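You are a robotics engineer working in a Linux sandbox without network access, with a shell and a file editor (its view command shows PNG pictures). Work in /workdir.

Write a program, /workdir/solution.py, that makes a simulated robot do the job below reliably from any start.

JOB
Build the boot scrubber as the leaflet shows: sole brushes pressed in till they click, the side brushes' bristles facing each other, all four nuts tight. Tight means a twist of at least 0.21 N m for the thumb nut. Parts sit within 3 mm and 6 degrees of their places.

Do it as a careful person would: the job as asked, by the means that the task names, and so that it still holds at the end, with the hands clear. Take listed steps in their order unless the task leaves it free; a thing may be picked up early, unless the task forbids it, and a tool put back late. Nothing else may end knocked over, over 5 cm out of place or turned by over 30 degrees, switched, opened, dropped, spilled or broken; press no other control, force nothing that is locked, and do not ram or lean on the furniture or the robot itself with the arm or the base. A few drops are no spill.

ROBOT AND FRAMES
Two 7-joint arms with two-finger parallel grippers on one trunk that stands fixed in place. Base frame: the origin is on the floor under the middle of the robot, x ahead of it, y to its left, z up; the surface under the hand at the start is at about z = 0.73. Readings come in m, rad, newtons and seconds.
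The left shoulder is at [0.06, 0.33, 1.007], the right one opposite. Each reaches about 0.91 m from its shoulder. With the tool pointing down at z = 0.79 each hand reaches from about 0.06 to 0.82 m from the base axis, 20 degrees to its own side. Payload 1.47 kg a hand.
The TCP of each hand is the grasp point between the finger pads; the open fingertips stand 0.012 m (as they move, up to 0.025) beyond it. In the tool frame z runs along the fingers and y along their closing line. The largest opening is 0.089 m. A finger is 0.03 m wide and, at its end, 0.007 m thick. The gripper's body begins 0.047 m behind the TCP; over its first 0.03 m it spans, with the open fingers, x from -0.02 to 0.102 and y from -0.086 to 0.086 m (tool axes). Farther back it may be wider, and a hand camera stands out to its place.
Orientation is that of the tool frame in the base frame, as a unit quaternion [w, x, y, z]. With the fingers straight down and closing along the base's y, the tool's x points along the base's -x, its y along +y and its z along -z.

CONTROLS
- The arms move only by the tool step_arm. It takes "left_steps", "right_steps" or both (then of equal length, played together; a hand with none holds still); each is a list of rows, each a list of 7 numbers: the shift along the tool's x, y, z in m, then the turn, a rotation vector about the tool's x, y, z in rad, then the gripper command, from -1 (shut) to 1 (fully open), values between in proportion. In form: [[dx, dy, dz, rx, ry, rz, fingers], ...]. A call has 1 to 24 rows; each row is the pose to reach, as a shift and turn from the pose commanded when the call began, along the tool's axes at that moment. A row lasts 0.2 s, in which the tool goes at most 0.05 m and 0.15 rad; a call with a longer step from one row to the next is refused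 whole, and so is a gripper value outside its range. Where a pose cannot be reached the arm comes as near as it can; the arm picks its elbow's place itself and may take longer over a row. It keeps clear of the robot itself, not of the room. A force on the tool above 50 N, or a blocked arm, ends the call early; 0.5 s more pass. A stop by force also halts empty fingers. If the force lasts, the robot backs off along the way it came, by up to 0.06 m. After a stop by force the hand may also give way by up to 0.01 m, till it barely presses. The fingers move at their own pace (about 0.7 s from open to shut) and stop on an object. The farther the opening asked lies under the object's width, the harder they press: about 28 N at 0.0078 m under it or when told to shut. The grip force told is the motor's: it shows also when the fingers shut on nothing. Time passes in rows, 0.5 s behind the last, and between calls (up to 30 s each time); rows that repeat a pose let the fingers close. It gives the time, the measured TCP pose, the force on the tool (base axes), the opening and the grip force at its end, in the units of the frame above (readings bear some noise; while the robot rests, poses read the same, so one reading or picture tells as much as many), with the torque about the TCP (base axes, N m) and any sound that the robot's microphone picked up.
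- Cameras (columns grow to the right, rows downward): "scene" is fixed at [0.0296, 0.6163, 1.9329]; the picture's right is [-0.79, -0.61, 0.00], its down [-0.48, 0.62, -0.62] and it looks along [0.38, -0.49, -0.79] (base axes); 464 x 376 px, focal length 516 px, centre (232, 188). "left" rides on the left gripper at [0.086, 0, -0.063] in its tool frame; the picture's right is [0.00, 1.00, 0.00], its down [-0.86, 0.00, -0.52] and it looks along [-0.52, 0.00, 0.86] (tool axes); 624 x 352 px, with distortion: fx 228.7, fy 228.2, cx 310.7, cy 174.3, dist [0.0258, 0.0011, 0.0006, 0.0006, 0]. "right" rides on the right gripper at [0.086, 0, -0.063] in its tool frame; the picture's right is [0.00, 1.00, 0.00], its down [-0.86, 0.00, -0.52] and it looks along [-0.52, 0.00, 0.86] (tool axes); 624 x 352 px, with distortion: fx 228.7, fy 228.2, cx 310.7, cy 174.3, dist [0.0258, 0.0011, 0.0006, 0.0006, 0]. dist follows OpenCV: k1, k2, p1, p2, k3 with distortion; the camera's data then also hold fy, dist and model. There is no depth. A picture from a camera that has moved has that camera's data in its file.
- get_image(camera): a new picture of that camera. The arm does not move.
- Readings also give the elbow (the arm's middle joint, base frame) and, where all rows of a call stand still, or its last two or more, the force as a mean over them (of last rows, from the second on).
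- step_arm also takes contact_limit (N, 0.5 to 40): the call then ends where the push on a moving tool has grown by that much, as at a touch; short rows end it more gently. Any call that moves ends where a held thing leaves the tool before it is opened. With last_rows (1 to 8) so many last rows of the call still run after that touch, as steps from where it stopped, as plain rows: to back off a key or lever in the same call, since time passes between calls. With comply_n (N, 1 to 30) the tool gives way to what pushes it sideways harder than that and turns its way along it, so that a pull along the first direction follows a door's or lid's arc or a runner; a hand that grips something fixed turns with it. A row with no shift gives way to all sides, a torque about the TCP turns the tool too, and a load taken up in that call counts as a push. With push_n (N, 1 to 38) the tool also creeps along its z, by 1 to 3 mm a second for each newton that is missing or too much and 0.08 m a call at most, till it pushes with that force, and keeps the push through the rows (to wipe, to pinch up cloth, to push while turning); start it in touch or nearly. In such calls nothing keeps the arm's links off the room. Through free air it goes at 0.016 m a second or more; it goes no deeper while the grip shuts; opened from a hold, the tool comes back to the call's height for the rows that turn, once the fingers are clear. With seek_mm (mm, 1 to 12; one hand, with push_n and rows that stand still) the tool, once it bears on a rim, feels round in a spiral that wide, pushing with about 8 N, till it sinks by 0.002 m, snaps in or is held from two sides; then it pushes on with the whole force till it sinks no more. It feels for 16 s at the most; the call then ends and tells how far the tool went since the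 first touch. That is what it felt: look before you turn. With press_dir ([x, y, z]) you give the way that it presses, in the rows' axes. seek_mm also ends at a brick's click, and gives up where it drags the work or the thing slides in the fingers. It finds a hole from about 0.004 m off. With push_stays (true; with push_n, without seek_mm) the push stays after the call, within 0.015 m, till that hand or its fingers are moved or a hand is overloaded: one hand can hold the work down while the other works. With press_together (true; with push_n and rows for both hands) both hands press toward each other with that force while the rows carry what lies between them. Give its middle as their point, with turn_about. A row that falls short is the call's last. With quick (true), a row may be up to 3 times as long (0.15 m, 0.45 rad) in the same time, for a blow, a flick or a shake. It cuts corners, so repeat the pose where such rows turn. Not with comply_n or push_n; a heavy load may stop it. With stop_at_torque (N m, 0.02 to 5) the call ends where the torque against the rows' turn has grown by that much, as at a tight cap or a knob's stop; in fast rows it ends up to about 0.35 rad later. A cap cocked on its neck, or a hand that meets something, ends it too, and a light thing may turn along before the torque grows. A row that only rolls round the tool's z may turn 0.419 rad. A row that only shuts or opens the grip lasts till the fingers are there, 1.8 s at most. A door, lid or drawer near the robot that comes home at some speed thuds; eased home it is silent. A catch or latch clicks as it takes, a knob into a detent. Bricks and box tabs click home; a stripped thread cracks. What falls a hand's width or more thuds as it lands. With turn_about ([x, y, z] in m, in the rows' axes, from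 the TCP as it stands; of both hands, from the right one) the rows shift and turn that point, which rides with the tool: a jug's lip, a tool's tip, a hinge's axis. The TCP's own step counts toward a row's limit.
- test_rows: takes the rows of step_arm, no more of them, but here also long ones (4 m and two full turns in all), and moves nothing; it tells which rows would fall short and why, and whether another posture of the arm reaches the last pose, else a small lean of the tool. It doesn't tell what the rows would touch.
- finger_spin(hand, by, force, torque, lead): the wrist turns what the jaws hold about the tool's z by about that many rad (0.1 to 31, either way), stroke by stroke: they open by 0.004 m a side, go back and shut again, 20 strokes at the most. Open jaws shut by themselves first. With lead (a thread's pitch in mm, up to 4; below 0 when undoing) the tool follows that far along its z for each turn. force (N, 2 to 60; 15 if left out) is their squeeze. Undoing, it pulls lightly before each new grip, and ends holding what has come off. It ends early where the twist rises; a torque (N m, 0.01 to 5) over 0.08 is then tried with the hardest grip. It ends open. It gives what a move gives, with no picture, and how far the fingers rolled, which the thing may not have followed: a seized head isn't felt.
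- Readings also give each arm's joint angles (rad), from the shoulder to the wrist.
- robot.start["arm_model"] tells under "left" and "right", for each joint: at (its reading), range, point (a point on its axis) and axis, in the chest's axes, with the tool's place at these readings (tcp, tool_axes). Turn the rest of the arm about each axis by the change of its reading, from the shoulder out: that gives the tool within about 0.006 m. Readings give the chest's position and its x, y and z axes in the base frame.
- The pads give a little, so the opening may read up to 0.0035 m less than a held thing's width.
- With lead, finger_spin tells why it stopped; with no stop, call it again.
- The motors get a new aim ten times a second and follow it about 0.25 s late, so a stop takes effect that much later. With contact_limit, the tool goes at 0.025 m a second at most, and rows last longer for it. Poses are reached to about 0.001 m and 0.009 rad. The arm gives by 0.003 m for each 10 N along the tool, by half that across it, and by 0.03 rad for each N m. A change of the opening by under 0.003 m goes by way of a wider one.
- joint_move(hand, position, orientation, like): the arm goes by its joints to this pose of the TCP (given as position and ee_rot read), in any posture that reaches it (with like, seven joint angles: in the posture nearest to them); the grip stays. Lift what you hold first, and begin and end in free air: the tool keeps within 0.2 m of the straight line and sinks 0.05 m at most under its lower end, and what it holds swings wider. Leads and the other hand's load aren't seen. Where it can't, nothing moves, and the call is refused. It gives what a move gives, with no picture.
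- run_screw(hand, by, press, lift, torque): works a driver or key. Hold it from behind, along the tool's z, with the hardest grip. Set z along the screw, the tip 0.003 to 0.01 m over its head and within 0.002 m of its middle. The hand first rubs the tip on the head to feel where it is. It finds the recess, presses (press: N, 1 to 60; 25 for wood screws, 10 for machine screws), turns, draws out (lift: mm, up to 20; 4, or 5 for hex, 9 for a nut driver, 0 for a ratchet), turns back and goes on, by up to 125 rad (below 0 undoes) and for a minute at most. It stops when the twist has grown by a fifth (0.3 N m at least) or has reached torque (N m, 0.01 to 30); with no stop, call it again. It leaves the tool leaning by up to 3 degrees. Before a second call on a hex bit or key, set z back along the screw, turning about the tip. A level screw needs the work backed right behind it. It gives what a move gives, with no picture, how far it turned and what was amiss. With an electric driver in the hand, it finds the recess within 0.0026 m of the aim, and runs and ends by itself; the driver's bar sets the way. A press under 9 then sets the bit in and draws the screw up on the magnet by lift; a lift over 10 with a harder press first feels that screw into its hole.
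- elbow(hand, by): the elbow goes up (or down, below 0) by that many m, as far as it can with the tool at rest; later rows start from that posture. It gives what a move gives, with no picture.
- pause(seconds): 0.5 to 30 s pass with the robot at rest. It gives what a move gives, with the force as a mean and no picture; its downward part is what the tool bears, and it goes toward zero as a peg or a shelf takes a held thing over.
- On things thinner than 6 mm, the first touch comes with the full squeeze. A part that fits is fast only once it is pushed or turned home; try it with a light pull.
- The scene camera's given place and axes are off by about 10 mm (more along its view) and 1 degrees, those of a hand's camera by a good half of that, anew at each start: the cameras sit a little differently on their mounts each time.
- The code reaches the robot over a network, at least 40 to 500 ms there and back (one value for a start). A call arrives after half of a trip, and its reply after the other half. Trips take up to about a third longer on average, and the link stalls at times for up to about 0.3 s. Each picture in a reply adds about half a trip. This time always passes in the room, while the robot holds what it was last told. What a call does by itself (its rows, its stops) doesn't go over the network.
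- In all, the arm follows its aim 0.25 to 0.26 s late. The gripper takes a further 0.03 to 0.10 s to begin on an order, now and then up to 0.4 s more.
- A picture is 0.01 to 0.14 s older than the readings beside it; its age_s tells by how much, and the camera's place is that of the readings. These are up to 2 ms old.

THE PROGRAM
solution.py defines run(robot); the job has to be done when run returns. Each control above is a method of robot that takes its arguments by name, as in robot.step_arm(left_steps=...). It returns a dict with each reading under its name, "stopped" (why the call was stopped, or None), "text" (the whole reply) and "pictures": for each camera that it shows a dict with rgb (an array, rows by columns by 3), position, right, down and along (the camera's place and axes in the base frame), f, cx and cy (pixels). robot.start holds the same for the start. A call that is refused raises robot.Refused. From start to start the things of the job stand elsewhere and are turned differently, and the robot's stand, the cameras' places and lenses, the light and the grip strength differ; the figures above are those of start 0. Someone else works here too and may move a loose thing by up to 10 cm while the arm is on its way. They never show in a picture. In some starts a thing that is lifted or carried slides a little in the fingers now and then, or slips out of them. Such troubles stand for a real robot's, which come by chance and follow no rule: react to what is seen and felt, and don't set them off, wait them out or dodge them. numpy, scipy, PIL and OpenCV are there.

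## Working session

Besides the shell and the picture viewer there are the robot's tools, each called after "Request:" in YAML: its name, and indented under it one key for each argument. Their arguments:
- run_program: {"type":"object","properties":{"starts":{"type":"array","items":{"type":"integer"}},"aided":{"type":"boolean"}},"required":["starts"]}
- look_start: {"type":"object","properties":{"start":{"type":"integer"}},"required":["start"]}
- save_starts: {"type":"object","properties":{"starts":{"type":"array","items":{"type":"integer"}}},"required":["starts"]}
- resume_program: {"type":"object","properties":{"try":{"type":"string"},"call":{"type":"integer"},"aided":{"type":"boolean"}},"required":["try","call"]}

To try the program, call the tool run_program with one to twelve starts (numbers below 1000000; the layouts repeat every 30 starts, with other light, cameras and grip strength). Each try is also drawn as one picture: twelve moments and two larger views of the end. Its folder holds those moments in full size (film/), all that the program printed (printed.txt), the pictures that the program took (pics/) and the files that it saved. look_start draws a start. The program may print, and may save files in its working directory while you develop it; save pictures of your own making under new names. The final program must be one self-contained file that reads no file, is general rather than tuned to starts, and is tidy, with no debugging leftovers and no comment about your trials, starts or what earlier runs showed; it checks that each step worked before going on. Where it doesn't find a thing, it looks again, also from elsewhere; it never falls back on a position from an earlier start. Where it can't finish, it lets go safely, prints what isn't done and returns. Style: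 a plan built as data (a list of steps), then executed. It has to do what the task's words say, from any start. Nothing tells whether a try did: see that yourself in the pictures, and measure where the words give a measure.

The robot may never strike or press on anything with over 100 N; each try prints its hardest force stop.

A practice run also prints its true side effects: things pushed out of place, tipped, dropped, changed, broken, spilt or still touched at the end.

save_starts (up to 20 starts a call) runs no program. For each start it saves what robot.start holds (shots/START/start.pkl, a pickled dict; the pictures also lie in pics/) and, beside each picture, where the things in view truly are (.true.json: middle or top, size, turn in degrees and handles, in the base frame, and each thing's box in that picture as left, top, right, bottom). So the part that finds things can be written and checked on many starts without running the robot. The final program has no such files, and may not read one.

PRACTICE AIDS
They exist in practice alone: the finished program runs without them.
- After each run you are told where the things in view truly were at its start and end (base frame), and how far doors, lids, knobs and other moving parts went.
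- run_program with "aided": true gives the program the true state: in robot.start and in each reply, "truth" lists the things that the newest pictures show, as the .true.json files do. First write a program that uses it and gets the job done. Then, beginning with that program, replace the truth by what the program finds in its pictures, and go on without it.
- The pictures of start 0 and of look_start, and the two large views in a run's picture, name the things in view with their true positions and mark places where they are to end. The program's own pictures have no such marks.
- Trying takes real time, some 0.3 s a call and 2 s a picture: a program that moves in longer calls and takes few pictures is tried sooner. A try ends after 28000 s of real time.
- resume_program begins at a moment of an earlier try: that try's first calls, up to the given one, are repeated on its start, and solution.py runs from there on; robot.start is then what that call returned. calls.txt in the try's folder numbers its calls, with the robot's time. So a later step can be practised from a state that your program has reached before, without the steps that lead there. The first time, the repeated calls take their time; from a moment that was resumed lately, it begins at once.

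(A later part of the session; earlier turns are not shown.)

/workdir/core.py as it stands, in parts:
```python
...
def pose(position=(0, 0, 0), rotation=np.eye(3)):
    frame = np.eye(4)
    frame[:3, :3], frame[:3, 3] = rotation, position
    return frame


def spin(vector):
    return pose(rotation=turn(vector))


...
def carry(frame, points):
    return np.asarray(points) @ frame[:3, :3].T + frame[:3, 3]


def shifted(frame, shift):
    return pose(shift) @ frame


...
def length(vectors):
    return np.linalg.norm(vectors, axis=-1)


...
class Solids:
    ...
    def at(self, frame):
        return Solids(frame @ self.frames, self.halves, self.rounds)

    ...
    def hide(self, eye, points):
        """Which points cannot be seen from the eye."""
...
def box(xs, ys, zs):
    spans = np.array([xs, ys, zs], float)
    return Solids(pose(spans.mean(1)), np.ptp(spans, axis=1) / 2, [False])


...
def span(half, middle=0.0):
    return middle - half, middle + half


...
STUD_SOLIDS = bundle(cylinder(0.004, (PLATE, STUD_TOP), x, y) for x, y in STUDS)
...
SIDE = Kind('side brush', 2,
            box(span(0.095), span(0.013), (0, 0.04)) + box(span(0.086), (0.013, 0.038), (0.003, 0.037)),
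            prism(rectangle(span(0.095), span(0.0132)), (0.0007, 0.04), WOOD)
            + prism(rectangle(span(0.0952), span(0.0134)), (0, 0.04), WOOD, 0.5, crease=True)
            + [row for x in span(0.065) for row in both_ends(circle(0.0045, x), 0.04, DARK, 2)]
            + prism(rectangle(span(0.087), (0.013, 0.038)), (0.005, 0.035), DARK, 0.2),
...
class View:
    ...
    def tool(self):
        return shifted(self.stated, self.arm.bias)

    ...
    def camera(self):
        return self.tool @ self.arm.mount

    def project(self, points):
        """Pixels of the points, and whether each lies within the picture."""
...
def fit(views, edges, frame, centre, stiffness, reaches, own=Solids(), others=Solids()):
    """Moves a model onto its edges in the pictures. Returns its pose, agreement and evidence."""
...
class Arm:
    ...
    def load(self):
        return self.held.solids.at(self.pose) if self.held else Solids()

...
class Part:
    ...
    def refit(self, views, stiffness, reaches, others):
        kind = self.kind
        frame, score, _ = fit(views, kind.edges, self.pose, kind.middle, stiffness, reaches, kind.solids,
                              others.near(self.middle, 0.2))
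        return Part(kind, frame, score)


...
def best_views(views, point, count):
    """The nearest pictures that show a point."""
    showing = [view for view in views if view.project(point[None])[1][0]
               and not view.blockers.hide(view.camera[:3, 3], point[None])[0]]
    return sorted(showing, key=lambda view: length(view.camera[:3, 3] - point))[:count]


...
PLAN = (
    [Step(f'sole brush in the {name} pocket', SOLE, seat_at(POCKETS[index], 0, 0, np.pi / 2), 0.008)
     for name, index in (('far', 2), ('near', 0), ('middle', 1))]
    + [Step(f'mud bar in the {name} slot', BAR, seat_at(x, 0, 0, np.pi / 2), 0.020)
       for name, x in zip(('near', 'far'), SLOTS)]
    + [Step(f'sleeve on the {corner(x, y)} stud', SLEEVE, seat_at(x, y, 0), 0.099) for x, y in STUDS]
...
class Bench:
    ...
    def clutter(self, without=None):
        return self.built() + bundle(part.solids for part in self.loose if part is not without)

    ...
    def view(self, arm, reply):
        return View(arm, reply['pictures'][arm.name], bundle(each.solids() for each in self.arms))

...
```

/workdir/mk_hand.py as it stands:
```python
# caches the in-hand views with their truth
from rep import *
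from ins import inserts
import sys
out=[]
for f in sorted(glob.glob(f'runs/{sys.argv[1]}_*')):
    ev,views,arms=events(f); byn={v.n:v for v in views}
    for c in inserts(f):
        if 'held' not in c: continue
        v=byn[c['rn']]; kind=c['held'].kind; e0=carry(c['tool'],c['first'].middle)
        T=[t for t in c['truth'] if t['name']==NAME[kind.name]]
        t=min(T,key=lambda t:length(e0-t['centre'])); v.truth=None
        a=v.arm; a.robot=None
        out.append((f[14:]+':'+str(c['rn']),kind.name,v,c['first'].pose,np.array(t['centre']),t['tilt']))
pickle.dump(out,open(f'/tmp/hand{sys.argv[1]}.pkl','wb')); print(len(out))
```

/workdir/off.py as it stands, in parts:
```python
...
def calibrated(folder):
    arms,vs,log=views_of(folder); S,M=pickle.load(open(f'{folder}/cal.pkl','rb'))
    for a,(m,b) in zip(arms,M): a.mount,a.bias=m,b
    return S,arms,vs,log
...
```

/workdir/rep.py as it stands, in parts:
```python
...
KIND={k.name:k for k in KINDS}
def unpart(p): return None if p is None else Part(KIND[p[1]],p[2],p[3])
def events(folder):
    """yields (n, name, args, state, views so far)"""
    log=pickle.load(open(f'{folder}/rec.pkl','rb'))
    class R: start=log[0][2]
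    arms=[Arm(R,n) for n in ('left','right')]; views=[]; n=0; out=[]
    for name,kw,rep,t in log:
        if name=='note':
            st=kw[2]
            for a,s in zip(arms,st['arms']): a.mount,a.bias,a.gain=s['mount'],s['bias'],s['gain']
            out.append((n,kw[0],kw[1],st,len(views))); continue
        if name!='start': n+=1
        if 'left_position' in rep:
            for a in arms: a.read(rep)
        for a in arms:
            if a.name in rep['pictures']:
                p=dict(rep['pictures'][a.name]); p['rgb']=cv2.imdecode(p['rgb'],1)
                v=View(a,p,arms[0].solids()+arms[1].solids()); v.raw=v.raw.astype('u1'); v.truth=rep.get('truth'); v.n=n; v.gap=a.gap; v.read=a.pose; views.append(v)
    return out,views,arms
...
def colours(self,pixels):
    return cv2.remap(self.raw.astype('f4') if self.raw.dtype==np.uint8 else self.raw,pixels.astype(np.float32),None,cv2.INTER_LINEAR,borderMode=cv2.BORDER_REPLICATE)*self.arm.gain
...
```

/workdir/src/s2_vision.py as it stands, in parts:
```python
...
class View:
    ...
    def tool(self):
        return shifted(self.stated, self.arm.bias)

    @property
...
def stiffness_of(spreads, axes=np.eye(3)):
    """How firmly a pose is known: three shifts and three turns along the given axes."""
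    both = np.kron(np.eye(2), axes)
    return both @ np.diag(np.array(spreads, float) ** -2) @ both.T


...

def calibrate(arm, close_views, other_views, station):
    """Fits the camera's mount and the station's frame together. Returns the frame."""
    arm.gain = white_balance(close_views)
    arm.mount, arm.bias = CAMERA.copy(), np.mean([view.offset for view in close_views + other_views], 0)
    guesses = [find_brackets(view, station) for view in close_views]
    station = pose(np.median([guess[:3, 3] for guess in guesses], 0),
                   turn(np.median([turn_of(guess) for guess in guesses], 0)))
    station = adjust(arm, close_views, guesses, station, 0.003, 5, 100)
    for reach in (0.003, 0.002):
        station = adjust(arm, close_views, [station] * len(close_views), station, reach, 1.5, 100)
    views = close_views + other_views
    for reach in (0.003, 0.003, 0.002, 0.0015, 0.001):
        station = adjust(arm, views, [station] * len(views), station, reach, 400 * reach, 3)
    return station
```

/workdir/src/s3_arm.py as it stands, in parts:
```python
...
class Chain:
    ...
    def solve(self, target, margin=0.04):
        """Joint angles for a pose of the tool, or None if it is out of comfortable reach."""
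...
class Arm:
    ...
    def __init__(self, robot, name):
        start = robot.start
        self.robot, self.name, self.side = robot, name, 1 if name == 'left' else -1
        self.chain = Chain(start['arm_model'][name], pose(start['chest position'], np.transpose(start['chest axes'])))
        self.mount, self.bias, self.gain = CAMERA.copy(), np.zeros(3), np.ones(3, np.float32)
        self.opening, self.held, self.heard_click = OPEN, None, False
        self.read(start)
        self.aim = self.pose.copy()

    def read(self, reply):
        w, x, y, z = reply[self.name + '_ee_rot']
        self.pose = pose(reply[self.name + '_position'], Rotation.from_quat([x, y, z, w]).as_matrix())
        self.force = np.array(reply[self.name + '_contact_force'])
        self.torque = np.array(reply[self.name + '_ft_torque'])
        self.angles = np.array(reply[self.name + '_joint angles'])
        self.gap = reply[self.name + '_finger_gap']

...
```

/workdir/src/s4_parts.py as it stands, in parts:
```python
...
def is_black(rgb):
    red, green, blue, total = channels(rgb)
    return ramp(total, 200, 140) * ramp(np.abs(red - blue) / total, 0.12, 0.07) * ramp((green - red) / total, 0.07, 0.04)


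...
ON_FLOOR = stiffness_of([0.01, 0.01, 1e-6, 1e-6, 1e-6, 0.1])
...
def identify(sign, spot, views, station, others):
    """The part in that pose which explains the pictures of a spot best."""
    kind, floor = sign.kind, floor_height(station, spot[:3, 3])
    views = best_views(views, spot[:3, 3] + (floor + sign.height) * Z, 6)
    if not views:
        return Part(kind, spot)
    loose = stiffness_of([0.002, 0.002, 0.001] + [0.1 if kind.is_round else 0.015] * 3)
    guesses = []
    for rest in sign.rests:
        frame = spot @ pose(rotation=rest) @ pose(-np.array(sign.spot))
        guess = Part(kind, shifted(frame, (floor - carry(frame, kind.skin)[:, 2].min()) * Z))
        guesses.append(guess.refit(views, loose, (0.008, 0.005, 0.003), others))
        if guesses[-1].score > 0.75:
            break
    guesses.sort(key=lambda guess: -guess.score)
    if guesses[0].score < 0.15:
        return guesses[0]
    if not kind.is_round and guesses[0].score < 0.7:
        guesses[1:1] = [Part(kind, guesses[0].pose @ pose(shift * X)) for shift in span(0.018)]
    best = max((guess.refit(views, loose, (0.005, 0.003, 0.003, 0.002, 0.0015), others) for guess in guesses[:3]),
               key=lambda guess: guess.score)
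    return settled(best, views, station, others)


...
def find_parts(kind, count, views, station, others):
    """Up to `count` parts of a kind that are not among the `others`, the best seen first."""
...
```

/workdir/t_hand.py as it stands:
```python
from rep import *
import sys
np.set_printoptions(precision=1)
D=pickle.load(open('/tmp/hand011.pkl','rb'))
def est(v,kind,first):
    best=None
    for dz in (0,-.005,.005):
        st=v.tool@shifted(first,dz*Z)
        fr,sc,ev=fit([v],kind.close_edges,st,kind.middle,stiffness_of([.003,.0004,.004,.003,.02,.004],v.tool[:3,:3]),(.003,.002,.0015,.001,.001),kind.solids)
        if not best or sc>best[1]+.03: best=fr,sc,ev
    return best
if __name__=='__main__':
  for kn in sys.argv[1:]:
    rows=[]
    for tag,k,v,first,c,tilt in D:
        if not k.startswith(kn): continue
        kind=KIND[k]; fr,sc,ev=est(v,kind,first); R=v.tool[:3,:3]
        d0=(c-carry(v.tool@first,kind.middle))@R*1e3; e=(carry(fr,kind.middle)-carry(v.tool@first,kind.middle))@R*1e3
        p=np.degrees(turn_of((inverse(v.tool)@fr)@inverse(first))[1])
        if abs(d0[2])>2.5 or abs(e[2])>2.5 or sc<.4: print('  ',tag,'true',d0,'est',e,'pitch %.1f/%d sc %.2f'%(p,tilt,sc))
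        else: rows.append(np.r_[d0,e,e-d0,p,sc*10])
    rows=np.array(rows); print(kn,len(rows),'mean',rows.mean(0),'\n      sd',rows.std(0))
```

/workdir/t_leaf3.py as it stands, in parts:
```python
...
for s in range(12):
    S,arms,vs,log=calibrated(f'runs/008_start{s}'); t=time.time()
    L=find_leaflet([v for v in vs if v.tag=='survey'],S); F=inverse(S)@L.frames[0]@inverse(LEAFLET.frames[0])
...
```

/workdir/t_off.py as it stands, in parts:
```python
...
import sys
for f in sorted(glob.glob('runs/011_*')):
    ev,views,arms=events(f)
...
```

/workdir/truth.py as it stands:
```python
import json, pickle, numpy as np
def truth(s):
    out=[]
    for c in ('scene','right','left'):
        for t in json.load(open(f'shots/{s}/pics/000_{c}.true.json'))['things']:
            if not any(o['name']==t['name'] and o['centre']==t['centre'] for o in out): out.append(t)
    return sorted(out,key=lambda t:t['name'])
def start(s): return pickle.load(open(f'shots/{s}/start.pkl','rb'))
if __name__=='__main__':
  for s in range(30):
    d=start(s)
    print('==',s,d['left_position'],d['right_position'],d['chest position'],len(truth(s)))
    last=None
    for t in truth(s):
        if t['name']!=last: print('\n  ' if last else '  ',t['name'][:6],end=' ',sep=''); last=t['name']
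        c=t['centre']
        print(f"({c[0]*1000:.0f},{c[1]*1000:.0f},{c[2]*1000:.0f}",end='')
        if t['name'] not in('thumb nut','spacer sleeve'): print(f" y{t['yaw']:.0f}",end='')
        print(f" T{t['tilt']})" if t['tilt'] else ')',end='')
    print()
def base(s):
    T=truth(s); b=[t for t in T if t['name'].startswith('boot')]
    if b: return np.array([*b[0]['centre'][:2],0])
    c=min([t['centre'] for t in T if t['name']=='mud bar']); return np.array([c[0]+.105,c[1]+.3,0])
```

```bash
cd /workdir; cp -r src src_v1; python - <<'E'
import re
p='src/s2_vision.py'; s=open(p).read()
s=s.replace("""        return shifted(self.stated, self.arm.bias)
""","""        return pose(self.arm.bias[:3]) @ self.stated @ pose(self.arm.bias[3:])
""")
s=s.replace("""def calibrate(arm, close_views, other_views, station):""","""def bias_of(views):
    \"\"\"By how much the arm's readings differ from its camera's: one shift in the room, one in the hand.\"\"\"
    rates = np.concatenate([np.c_[np.eye(3), view.stated[:3, :3]] for view in views])
    return np.linalg.solve(rates.T @ rates + 0.05 * np.eye(6), rates.T @ np.ravel([view.offset for view in views]))


def calibrate(arm, close_views, other_views, station):""")
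s=s.replace("CAMERA.copy(), np.mean([view.offset for view in close_views + other_views], 0)","CAMERA.copy(), bias_of(close_views + other_views)")
open(p,'w').write(s)
p='src/s3_arm.py'; s=open(p).read()
s=s.replace("CAMERA.copy(), np.zeros(3), np.ones","CAMERA.copy(), np.zeros(6), np.ones")
open(p,'w').write(s)
p='rep.py'; s=open(p).read()
s=s.replace("s['mount'],s['bias'],s['gain']","s['mount'],np.r_[s['bias'],0,0,0][:6],s['gain']")
open(p,'w').write(s)
p='off.py'; s=open(p).read()
s=s.replace("a.mount,a.bias=m,b","a.mount,a.bias=m,np.r_[b,0,0,0][:6]")
open(p,'w').write(s)
E
cat > t_seat.py <<'E'
from rep import *
import sys,collections
R=collections.defaultdict(list)
class B(Job):
    def __init__(s): pass
def seat_score(j,step,views):
    seat=j.station@step.seat; spreads=stiffness_of([0.0008,0.0008,0.003,0.02,0.02,0.02])
    return max((Part(step.kind,shifted(seat,h*Z)).refit(views,spreads,(0.003,0.002,0.0015),j.clutter()) for h in np.arange(0,1.6*step.proud+.001,.004)),key=lambda p:p.score).score
for f in sorted(glob.glob(f'runs/{sys.argv[1]}_*')):
    ev,views,arms=events(f)
    for n,name,args,st,k in ev:
        j=B(); j.station=st['station']; j.done=[PLAN[i] for i in st['done']]; j.loose=[unpart(p) for p in st['loose']]
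        if name=='>on_seat' and len(args[1])==1:
            step=PLAN[args[0][1]]; R[step.kind.name,'1 true'].append(seat_score(j,step,views[k-1:k]))
        if name in('<survey',):
            V=views[k-10:k]; done=j.done
            for i,step in enumerate(PLAN):
                if i<=len(done):
                    j.done=[s for s in done if s is not step]
                    R[step.kind.name,'4 true' if i<len(done) else '4 maybe'].append(seat_score(j,step,best_views(V,carry(j.station,step.seat[:3,3]),4)))
        if name=='<find_station':
            for step in PLAN[:9]: R[step.kind.name,'4 false'].append(seat_score(j,step,best_views(views[2:k],carry(j.station,step.seat[:3,3]),4)))
for k,v in sorted(R.items()):
    v=np.sort(v).round(2); print(k,len(v),v[:6],np.median(v),v[-6:])
E
python t_seat.py 011; python mk_hand.py 011;  python t_hand.py so mu sl si th
```

```text
('mud bar', '1 true') 21 [0.55 0.6  0.65 0.66 0.67 0.71] 0.74 [0.77 0.77 0.78 0.78 0.8  0.83]
('mud bar', '4 false') 24 [0. 0. 0. 0. 0. 0.] 0.065 [0.1  0.11 0.11 0.11 0.13 0.23]
('mud bar', '4 maybe') 1 [0.34] 0.34 [0.34]
('mud bar', '4 true') 69 [0.76 0.76 0.78 0.78 0.78 0.79] 0.89 [0.95 0.96 0.96 0.96 0.96 0.97]
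('side brush', '1 true') 14 [0.7  0.74 0.76 0.76 0.77 0.77] 0.77 [0.78 0.79 0.79 0.8  0.81 0.82]
('side brush', '4 true') 40 [0.75 0.76 0.76 0.76 0.77 0.77] 0.81 [0.84 0.84 0.84 0.84 0.85 0.86]
('sleeve', '1 true') 42 [0.8  0.82 0.82 0.83 0.83 0.83] 0.86 [0.88 0.88 0.88 0.89 0.89 0.9 ]
('sleeve', '4 false') 48 [0.12 0.15 0.15 0.16 0.16 0.17] 0.18 [0.19 0.19 0.19 0.19 0.19 0.19]
('sleeve', '4 maybe') 14 [0.14 0.18 0.18 0.19 0.19 0.2 ] 0.21 [0.21 0.21 0.22 0.24 0.24 0.24]
('sleeve', '4 true') 115 [0. 0. 0. 0. 0. 0.] 0.0 [0.91 0.91 0.92 0.92 0.92 0.92]
('sole brush', '1 true') 34 [0.54 0.55 0.56 0.59 0.6  0.6 ] 0.665 [0.71 0.72 0.72 0.74 0.74 0.77]
('sole brush', '4 false') 36 [0.01 0.02 0.02 0.02 0.02 0.02] 0.035 [0.05 0.05 0.06 0.06 0.06 0.08]
('sole brush', '4 maybe') 10 [0.01 0.01 0.01 0.02 0.02 0.02] 0.02 [0.02 0.02 0.06 0.06 0.07 0.08]
('sole brush', '4 true') 119 [0.5  0.53 0.53 0.53 0.54 0.54] 0.68 [0.78 0.79 0.8  0.8  0.8  0.85]
('thumb nut', '1 true') 48 [0.   0.12 0.38 0.38 0.4  0.41] 0.59 [0.66 0.66 0.66 0.67 0.67 0.68]
('thumb nut', '4 maybe') 20 [0.09 0.09 0.11 0.11 0.11 0.11] 0.12 [0.13 0.13 0.13 0.14 0.15 0.19]
('thumb nut', '4 true') 50 [0.61 0.61 0.62 0.62 0.63 0.64] 0.71 [0.78 0.79 0.79 0.8  0.8  0.81]
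141
   11:50 true [-1.1  0.4  0.1] est [-1.1 -0.1 -2.6] pitch -0.4/0 sc 0.66
   11:68 true [-0.6 -0.2  0.4] est [-0.5 -0.2 -2.6] pitch -0.6/0 sc 0.68
   13:99 true [-1.7 -0.2  4.6] est [-0.9  0.1  2.8] pitch 0.2/1 sc 0.54
   16:99 true [-1.1 -0.2  4.5] est [-1.7 -0.1  5.2] pitch 0.1/1 sc 0.60
   18:69 true [-53.   -0.6 -47.7] est [-0.1  0.1  0.8] pitch 0.1/43 sc 0.01
   23:50 true [-0.5  0.6  0.1] est [-0.8  0.  -2.7] pitch -0.5/0 sc 0.62
   23:68 true [-1.7  0.1  4.1] est [-1.9 -0.4  2.4] pitch -0.5/1 sc 0.60
   25:50 true [-1.3 -0.4  0.1] est [-0.5 -0.2 -2.6] pitch -0.2/0 sc 0.65
   28:50 true [-2.6  0.6  0.6] est [-1.9 -0.3 -2.9] pitch -0.2/0 sc 0.67
   28:70 true [-3.5 -0.2 -0.4] est [-1.9  0.  -5.5] pitch -0.6/0 sc 0.62
   6:50 true [-0.7 -0.5  0.6] est [-0.6 -0.1 -2.8] pitch -0.6/0 sc 0.58
   6:100 true [-0.6 -0.2  3.8] est [-0.3 -0.2  2.7] pitch 0.1/1 sc 0.69
so 24 mean [-1.   0.   0.3 -0.3 -0.1 -1.1  0.8 -0.2 -1.4  0.3  6.4] 
      sd [0.8 0.3 0.5 0.5 0.2 0.9 0.4 0.3 0.9 0.3 0.7]
   13:136 true [-1.3 -0.2  4.1] est [-0.4  0.2  1. ] pitch -0.1/0 sc 0.83
   15:138 true [-1.  -0.2 -0.2] est [ 0.  -0.3 -3.1] pitch -0.1/0 sc 0.67
   16:166 true [-0.9 -0.6  0. ] est [-0.1  0.2 -2.6] pitch -0.1/0 sc 0.69
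   19:152 true [-0.5 -0.2  0.1] est [-0.7  0.3 -2.9] pitch -0.2/0 sc 0.62
   25:123 true [-1.4 -0.3  0.2] est [-2.5  0.7  7.7] pitch -0.1/1 sc 0.56
   6:159 true [-0.5  0.1 -0.3] est [-3.  -0.4  9. ] pitch -0.1/0 sc 0.65
mu 15 mean [-0.2  0.  -0.1  0.1  0.  -1.2  0.3  0.  -1.1  0.   6.8] 
      sd [0.7 0.3 0.3 1.  0.2 0.6 0.6 0.3 0.6 0.1 1.1]
   25:162 true [-0.4 -0.4 -0.3] est [ 2.8 -0.1 -3.2] pitch -0.2/0 sc 0.78
sl 43 mean [-0.7 -0.  -0.2  0.9 -0.1 -1.2  1.5 -0.  -1.  -0.1  6.7] 
      sd [0.7 0.3 0.4 0.7 0.2 0.4 0.6 0.4 0.5 0.1 0.5]
   21:219 true [-0.3  0.2  5.3] est [-0.3 -0.   5.6] pitch -0.3/0 sc 0.72
si 13 mean [-0.3  0.  -0.3 -0.1 -0.   0.2  0.2 -0.1  0.5 -0.1  7.1] 
      sd [0.3 0.2 0.4 0.3 0.3 0.4 0.3 0.3 0.5 0.3 0.8]
   14:315 true [ 0.1  0.1 -1. ] est [-0.8 -0.  -1. ] pitch 0.2/2 sc 0.39
   21:292 true [ 0.8 -0.1 -5.8] est [ 1.9  0.1 -6.5] pitch -0.2/1 sc 0.63
th 24 mean [-0.4 -0.1 -0.3 -0.8  0.  -0.1 -0.4  0.1  0.2  0.1  5.7] 
      sd [0.6 0.4 0.5 0.9 0.2 0.9 0.8 0.4 0.9 0.2 0.8]
```

```bash
cd /workdir; sed -i 's/    ev,views,arms=events(f); byn={v.n:v for v in views}/    ev,views,arms=events(f); byn={v.n:v for v in views}\n    for a in arms:\n        b=bias_of([v for v in views[2:20] if v.arm is a]); a.mount=pose(-b[3:]+a.bias[3:])@a.mount; a.bias=b/' mk_hand.py; python mk_hand.py 011; cat > t_hand.py <<'E'
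from rep import *
import sys
np.set_printoptions(precision=1)
D=pickle.load(open('/tmp/hand011.pkl','rb'))
def est(v,kind,first,dz,sp):
    fr,sc,ev=fit([v],kind.close_edges,v.tool@shifted(first,dz*Z),kind.middle,stiffness_of(sp,v.tool[:3,:3]),(.003,.002,.0015,.001,.001),kind.solids)
    return (carry(fr,kind.middle)-carry(v.tool@first,kind.middle))@v.tool[:3,:3]*1e3,sc
if __name__=='__main__':
  for kn in sys.argv[1:]:
    rows=[]
    for tag,k,v,first,c,tilt in D:
        if not k.startswith(kn): continue
        kind=KIND[k]; R=v.tool[:3,:3]; d0=(c-carry(v.tool@first,kind.middle))@R*1e3
        e0,s0=est(v,kind,first,0,[.003,.0005,1e-5,.003,1e-4,.004])
        e1,s1=max((est(v,kind,first,dz,[.003,.0005,1e-5,.003,1e-4,.004]) for dz in (-.005,.005)),key=lambda e:e[1])
        if abs(d0[2])>2.5 or s1>s0 or s0<.4: print('  ',tag,'true',d0,'still',e0,'%.2f'%s0,'slid',e1,'%.2f'%s1)
        if abs(d0[2])<2.5: rows.append(np.r_[d0,e0[0]-d0[0],s0*10,(s1-s0)*10])
    rows=np.array(rows); print(kn,len(rows),'mean',rows.mean(0),'sd',rows.std(0),'min s0',rows[:,4].min())
E
python t_hand.py so mu sl si th
```

```text
141
   11:50 true [-0.9  0.2  0.2] still [-1.4 -0.2 -0. ] 0.49 slid [-0.4  0.1 -5. ] 0.62
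   11:68 true [-0.4 -0.4  0.4] still [-1.1 -0.1 -0. ] 0.51 slid [-0.  0. -5.] 0.62
   13:50 true [-0.8  0.1  0.6] still [-0.4 -0.1 -0. ] 0.46 slid [ 0.3  0.  -5. ] 0.48
   13:99 true [-1.5 -0.1  4.6] still [-0.1 -0.1  0. ] 0.37 slid [-0.2  0.1 -5. ] 0.52
   13:117 true [0.3 0.5 0.3] still [ 0.6 -0.   0. ] 0.51 slid [ 1.1  0.2 -5. ] 0.53
   14:68 true [-0.4 -0.2  0.9] still [ 0.1 -0.   0. ] 0.59 slid [-1.4 -0.2  5. ] 0.61
   15:99 true [-1.4 -0.   0.3] still [-0.3  0.1 -0. ] 0.52 slid [-1.6  0.   5. ] 0.56
   16:99 true [-0.8 -0.3  4.5] still [-0.5  0.1  0. ] 0.50 slid [-1.4 -0.1  5. ] 0.59
   18:69 true [-52.8  -0.6 -47.6] still [-0.1  0.1  0. ] 0.00 slid [ 0. -0.  5.] 0.00
   19:97 true [-1.7 -0.3  0.7] still [-0.8 -0.1  0. ] 0.61 slid [-1.9 -0.1  5. ] 0.64
   21:69 true [-0.8 -0.2  0.6] still [-0.2  0.1 -0. ] 0.53 slid [-1.3  0.1  5. ] 0.60
   23:68 true [-1.4  0.1  4.1] still [-1.1 -0.5  0. ] 0.56 slid [-2.3 -0.3  5. ] 0.56
   25:50 true [-1.1 -0.3  0.1] still [-0.6 -0.  -0. ] 0.60 slid [ 0.   0.1 -5. ] 0.66
   25:68 true [-0.5  0.4  0.5] still [-0.1  0.1 -0. ] 0.67 slid [ 0.5  0.1 -5. ] 0.71
   28:70 true [-2.  -0.5 -0.1] still [-0.9 -0.5 -0. ] 0.52 slid [-0.4  0.  -5. ] 0.54
   6:50 true [-0.5 -0.4  0.6] still [-0.8  0.1 -0. ] 0.35 slid [-0.3  0.2 -5. ] 0.49
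   6:100 true [-0.5  0.1  3.9] still [0.3 0.1 0. ] 0.52 slid [-0.6 -0.2  5. ] 0.59
so 31 mean [-0.8  0.   0.4  0.5  5.8 -0.3] sd [0.6 0.3 0.5 0.6 0.9 0.8] min s0 3.516786309801698
   13:136 true [-1.  -0.2  4.1] still [0.2 0.3 0. ] 0.82 slid [-1.2  0.2  5. ] 0.72
   19:134 true [-1.3  0.2 -0.4] still [-0.8  0.1 -0. ] 0.53 slid [ 0.3  0.4 -5. ] 0.57
   19:152 true [-0.3 -0.4  0.1] still [-1.1  0.1 -0. ] 0.54 slid [ 0.1  0.3 -5. ] 0.60
   21:125 true [ 0.7 -0.1 -0.1] still [ 1.3 -0.2 -0. ] 0.61 slid [ 2.6  0.2 -5. ] 0.61
   25:123 true [-1.1 -0.3  0.3] still [-0.7  1.   0. ] 0.47 slid [-1.7  0.8  5. ] 0.50
   6:159 true [-0.2  0.1 -0.3] still [-0.8 -0.2 -0. ] 0.46 slid [ 0.3 -0.2 -5. ] 0.51
mu 20 mean [-0.1 -0.  -0.   0.   6.3 -0.6] sd [0.7 0.3 0.3 0.6 1.2 0.9] min s0 4.573701549328783
   11:142 true [-0.9  0.7 -0.6] still [-0.3 -0.1 -0. ] 0.61 slid [ 4.8 -0.4 -5. ] 0.67
   11:164 true [-0.6  0.3 -0. ] still [ 0.1  0.  -0. ] 0.62 slid [ 5.  -0.4 -5. ] 0.66
   11:216 true [-0.6 -0.5 -1.2] still [-0.3  0.2 -0. ] 0.66 slid [ 4.5  0.1 -5. ] 0.71
   13:187 true [-0.6  0.3 -0.3] still [-0.6  0.1 -0. ] 0.74 slid [ 4.7  0.1 -5. ] 0.78
   14:142 true [ 0.1 -0.2 -0.4] still [-0.7 -0.1 -0. ] 0.62 slid [ 4.9 -0.2 -5. ] 0.70
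   14:160 true [ 0.1  0.1 -0.6] still [-0.5 -0.2 -0. ] 0.65 slid [ 5.  -0.5 -5. ] 0.78
   16:260 true [-0.5 -0.5 -0.2] still [ 0.1 -0.1 -0. ] 0.61 slid [ 4.8 -0.6 -5. ] 0.62
   19:234 true [-1.2 -0.1 -0.8] still [-0.  -0.1 -0. ] 0.55 slid [ 5.3 -0.5 -5. ] 0.61
   21:163 true [-0.9  0.1  0.1] still [-0.2  0.2 -0. ] 0.56 slid [ 5.8  0.1 -5. ] 0.68
   23:236 true [ 0.1  0.1 -0.2] still [-0.2 -0.1 -0. ] 0.61 slid [ 4.9  0.1 -5. ] 0.62
   23:255 true [-0.9  0.1  0. ] still [-0.5 -0.1 -0. ] 0.67 slid [ 4.4  0.1 -5. ] 0.68
   23:325 true [0.3 0.3 0. ] still [ 0.2  0.1 -0. ] 0.57 slid [ 5.6  0.2 -5. ] 0.58
   25:143 true [-0.4  0.1  0.1] still [-0.4 -0.2 -0. ] 0.57 slid [ 4.9 -0.7 -5. ] 0.57
   6:181 true [-0.   0.5  0.2] still [-0.1 -0.  -0. ] 0.62 slid [ 4.9 -0.1 -5. ] 0.63
   6:224 true [-0.6  0.3 -0.4] still [-0.1 -0.1 -0. ] 0.61 slid [ 5.4 -0.4 -5. ] 0.62
sl 44 mean [-0.3 -0.  -0.1  0.4  6.3 -1.2] sd [0.6 0.4 0.4 0.7 0.5 1.8] min s0 5.280742054560226
   21:219 true [-0.2  0.2  5.4] still [1.7 0.8 0. ] 0.30 slid [-0.2  0.3  5. ] 0.65
si 13 mean [-0.1  0.1 -0.3  0.2  6.7 -2.6] sd [0.4 0.2 0.4 0.4 0.6 0.9] min s0 5.3907557510198325
   11:385 true [ 0.3 -0.2 -0.7] still [0.5 0.1 0. ] 0.56 slid [-4.5  0.5  5. ] 0.56
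   14:333 true [ 0.  -0.3  0.3] still [-0.1 -0.3  0. ] 0.57 slid [-5.3  0.   5. ] 0.57
   21:292 true [ 0.9 -0.1 -5.8] still [-5.6 -0.2 -0. ] 0.45 slid [ 0.4  0.1 -5. ] 0.60
   23:519 true [ 0.6  0.2 -0.1] still [-0.8  0.4 -0. ] 0.39 slid [ 1.8 -0.2  5. ] 0.16
   28:404 true [-0.3 -0.5 -0.3] still [0.5 0.1 0. ] 0.60 slid [-4.3  0.2  5. ] 0.64
th 25 mean [-0.  -0.  -0.3 -0.4  5.5 -1.8] sd [0.4 0.4 0.5 0.7 0.8 1.4] min s0 3.935719261518862
```

```bash
cd /workdir; cat > t_hand.py <<'E'
from rep import *
import sys
np.set_printoptions(precision=1)
D=pickle.load(open('/tmp/hand011.pkl','rb'))
def est(v,kind,first,dz,sp):
    fr,sc,ev=fit([v],kind.close_edges,v.tool@shifted(first,dz*Z),kind.middle,stiffness_of(sp,v.tool[:3,:3]),(.003,.002,.0015,.001),kind.solids)
    return (carry(fr,kind.middle)-carry(v.tool@first,kind.middle))@v.tool[:3,:3]*1e3,sc
if __name__=='__main__':
  for kn in sys.argv[1:]:
    rows=[]
    for tag,k,v,first,c,tilt in D:
        if not k.startswith(kn): continue
        kind=KIND[k]; R=v.tool[:3,:3]; d0=(c-carry(v.tool@first,kind.middle))@R*1e3
        r=[est(v,kind,first,dz,[1e-5 if kind.is_round else .0002,.0005,.0003,.003,1e-4,.004]) for dz in (0,-.005,.005)]
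        e,s=r[0]; e1,s1=max(r[1:],key=lambda e:e[1])
        if abs(d0[2])>2.5 or s1>s+.05 or s<.4: print('  ',tag,'true',d0,'still',e,'%.2f'%s,'slid',e1,'%.2f'%s1)
        if abs(d0[2])<2.5: rows.append(np.r_[d0,e-d0,s*10,(s1-s)*10])
    rows=np.array(rows); print(kn,len(rows),'mean',rows.mean(0),'sd',rows.std(0),'min s0',rows[:,6].min())
E
python t_hand.py so mu sl si th
```

```text
   11:50 true [-0.9  0.2  0.2] still [-0.2  0.  -0.1] 0.30 slid [-0.2  0.1 -5.1] 0.58
   11:68 true [-0.4 -0.4  0.4] still [-0.1 -0.1 -0.1] 0.26 slid [-0.  0. -5.] 0.62
   13:99 true [-1.5 -0.1  4.6] still [-0.  -0.1  0. ] 0.38 slid [-0.1  0.2 -5. ] 0.52
   15:119 true [0.1 0.2 0.2] still [ 0.2 -0.2  0. ] 0.38 slid [-0.1 -0.1  4.9] 0.47
   16:99 true [-0.8 -0.3  4.5] still [-0.1 -0.2 -0.1] 0.45 slid [ 0.1  0.3 -5. ] 0.41
   18:69 true [-52.8  -0.6 -47.6] still [-0.   0.1  0. ] 0.00 slid [ 0. -0.  5.] 0.00
   19:50 true [-1.5  0.2  0.7] still [-0.3 -0.1 -0.2] 0.41 slid [ 0.   0.1 -4.9] 0.60
   23:50 true [-0.2  0.6  0.1] still [-0.1  0.2 -0. ] 0.49 slid [-0.1 -0.4 -5. ] 0.59
   23:68 true [-1.4  0.1  4.1] still [-0.1 -0.7  0. ] 0.33 slid [ 0.  -0.7 -5. ] 0.51
   25:50 true [-1.1 -0.3  0.1] still [-0.2  0.  -0.1] 0.13 slid [ 0.   0.1 -5. ] 0.65
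   28:50 true [-1.1  0.2  0.8] still [-0.2 -0.6 -0.1] 0.57 slid [ 0.1 -0.  -5. ] 0.64
   6:50 true [-0.5 -0.4  0.6] still [-0.1 -0.3 -0.1] 0.38 slid [-0.1  0.3 -5. ] 0.43
   6:100 true [-0.5  0.1  3.9] still [0.1 0.2 0.1] 0.48 slid [-0.3 -0.   4.9] 0.51
so 31 mean [-0.8  0.   0.4  0.7 -0.1 -0.4  5.1 -0.7] sd [0.6 0.3 0.5 0.5 0.4 0.5 1.3 2.1] min s0 1.2571100533471053
   13:136 true [-1.  -0.2  4.1] still [0.1 0.3 0.1] 0.83 slid [-0.   0.2  5. ] 0.68
   19:152 true [-0.3 -0.4  0.1] still [ 0.   0.1 -0. ] 0.47 slid [ 0.   0.3 -4.9] 0.60
   25:123 true [-1.1 -0.3  0.3] still [-0.   0.5  0. ] 0.24 slid [-0.   0.7  5. ] 0.38
mu 20 mean [-0.1 -0.  -0.   0.1  0.1 -0.   5.8 -0.6] sd [0.7 0.3 0.3 0.7 0.3 0.3 1.4 1.1] min s0 2.350425137533302
   14:178 true [-1.  -0.2 -0.5] still [-0.  -0.2 -0.4] 0.30 slid [ 0.   0.1 -4.9] 0.14
   19:189 true [0.1 0.1 0.3] still [0.  0.  0.4] 0.36 slid [0. 0. 5.] 0.03
   23:273 true [ 1.3 -0.6 -0.6] still [ 0.  -0.2  0.4] 0.33 slid [0.  0.2 5. ] 0.21
   28:217 true [ 0.7 -0.1  0.1] still [0. 0. 0.] 0.09 slid [-0.   0.1  4.7] 0.29
sl 44 mean [-0.3 -0.  -0.1  0.3 -0.   0.1  5.8 -5. ] sd [0.6 0.4 0.4 0.6 0.4 0.4 1.2 1.5] min s0 0.9300884375790209
   21:219 true [-0.2  0.2  5.4] still [-0.1  2.1  0.4] 0.29 slid [-0.2  0.2  5.4] 0.71
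si 13 mean [-0.1  0.1 -0.3  0.  -0.1  0.4  6.9 -3.4] sd [0.4 0.2 0.4 0.3 0.3 0.4 0.8 0.7] min s0 5.302866209457915
   14:315 true [ 0.5  0.3 -1. ] still [-0.  -0.2 -0.2] 0.36 slid [-0.   0.1 -5.2] 0.09
   21:292 true [ 0.9 -0.1 -5.8] still [-0.  -0.2 -0. ] 0.04 slid [ 0.   0.  -4.8] 0.59
   23:519 true [ 0.6  0.2 -0.1] still [-0.   0.4 -0.2] 0.38 slid [ 0.  -0.3 -4.9] 0.10
   28:360 true [ 0.1 -0.8 -0.4] still [-0.   0.  -0.5] 0.35 slid [-0.  -0.3 -5.1] 0.07
th 25 mean [-0.  -0.  -0.3  0.   0.   0.1  5.2 -4.5] sd [0.4 0.4 0.5 0.4 0.5 0.4 0.9 1. ] min s0 3.5111802321283365
```

```bash
cd /workdir; sed -i 's/        if guesses\[-1\].score > 0.75:/        if kind.is_round and guesses[-1].score > 0.75:/' src/s4_parts.py; cat > t_side.py <<'E'
from rep import *
from truth import truth,base
import sys
def surveys():
    for s in range(12):
        S,arms,vs,log=calibrated(f'runs/008_start{s}'); yield s,S,[v for v in vs if v.tag in('survey','cal')]
    for f in sorted(glob.glob('runs/011_*')):
        ev,views,arms=events(f); e=[e for e in ev if e[1]=='<find_station'][0]
        yield int(f.split('start')[1]),e[3]['station'],views[2:e[4]]
if __name__=='__main__':
  for s,S,V in surveys():
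    T=[t for t in truth(s) if t['name']=='side brush']; out=[]
    for p in find_parts(SIDE,2,V,S,STUD_SOLIDS.at(S)):
        e=min(length(p.middle-t['centre']-S[:3,3]+base(s)) for t in T)
        W=best_views(V,p.middle,6); q=Part(SIDE,p.pose@spin(np.pi*Z)).refit(W,ON_FLOOR,(.003,.002),STUD_SOLIDS.at(S))
        def share(p):
            P=carry(p.pose,[[x,.027,.02] for x in np.linspace(-.07,.07,15)]); r=[]
            for v in W:
                u,ok=v.project(P); ok&=~(v.blockers+box(span(0.095), span(0.013), (0, 0.04)).at(p.pose)).hide(v.camera[:3,3],P); r+=list(is_black(v.colours(u[None]))[0][ok])
            return np.mean(r)
        out.append('e%.1f %.2f/%.2f black %.2f/%.2f'%(e*1e3,p.score,q.score,share(p),share(q)))
    print(s,out)
E
export OMP_NUM_THREADS=1; time python t_side.py
```

```text
0 ['e0.2 0.91/0.76 black 0.46/0.00', 'e0.5 0.57/0.44 black 0.99/0.00']
1 ['e0.5 0.84/0.68 black 0.73/0.00', 'e0.7 0.67/0.53 black 0.66/0.00']
2 ['e0.3 0.91/0.79 black 0.80/0.00', 'e0.7 0.78/0.69 black 0.79/0.00']
3 ['e0.4 0.88/0.71 black 0.53/0.00', 'e0.4 0.75/0.65 black 0.03/0.00']
4 ['e0.3 0.91/0.82 black 0.59/0.01', 'e0.3 0.91/0.79 black 0.57/0.00']
5 ['e0.5 0.86/0.74 black 0.83/0.00', 'e1.1 0.80/0.72 black 0.90/0.00']
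6 ['e0.3 0.88/0.76 black 0.66/0.02', 'e0.5 0.83/0.64 black 0.92/0.00']
7 ['e0.5 0.92/0.77 black 0.71/0.00', 'e1.5 0.79/0.71 black 0.86/0.00']
8 ['e0.2 0.92/0.82 black 0.59/0.00', 'e0.9 0.81/0.76 black 0.99/0.00']
9 ['e0.2 0.84/0.73 black 0.46/0.00', 'e0.4 0.79/0.64 black 0.87/0.00']
10 ['e0.3 0.93/0.78 black 0.63/0.00', 'e0.2 0.76/0.59 black 0.86/0.00']
11 ['e0.7 0.91/0.84 black 0.57/0.07', 'e1.4 0.74/0.55 black 0.96/0.00']
11 ['e0.7 0.89/0.80 black 0.63/0.04', 'e1.5 0.75/0.56 black 0.96/0.00']
13 ['e0.8 0.88/0.73 black 0.67/0.00', 'e0.0 0.85/0.78 black 0.50/0.02']
14 ['e0.5 0.87/0.74 black 0.74/0.00', 'e0.8 0.84/0.83 black 0.62/0.00']
15 ['e0.9 0.73/0.65 black 0.52/0.00', 'e0.9 0.55/0.40 black 0.95/0.00']
16 ['e0.4 0.91/0.81 black 0.83/0.00', 'e0.5 0.82/0.68 black 0.81/0.02']
18 ['e0.3 0.93/0.79 black 0.62/0.00', 'e0.4 0.92/0.83 black 0.55/0.02']
19 ['e0.3 0.93/0.79 black 0.54/0.00', 'e0.1 0.89/0.80 black 0.54/0.00']
21 ['e0.7 0.90/0.76 black 0.79/0.00', 'e0.8 0.76/0.57 black 0.93/0.00']
23 ['e0.7 0.84/0.74 black 0.79/0.00', 'e0.7 0.81/0.70 black 0.94/0.00']
25 ['e0.3 0.91/0.76 black 0.58/0.00', 'e0.2 0.83/0.71 black 0.60/0.00']
28 ['e0.2 0.92/0.79 black 0.55/0.00', 'e0.9 0.82/0.63 black 0.87/0.00']
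6 ['e0.3 0.87/0.77 black 0.58/0.00', 'e0.5 0.83/0.64 black 0.89/0.00']
real	5m8.190s
user	4m47.269s
sys	0m22.921s
```

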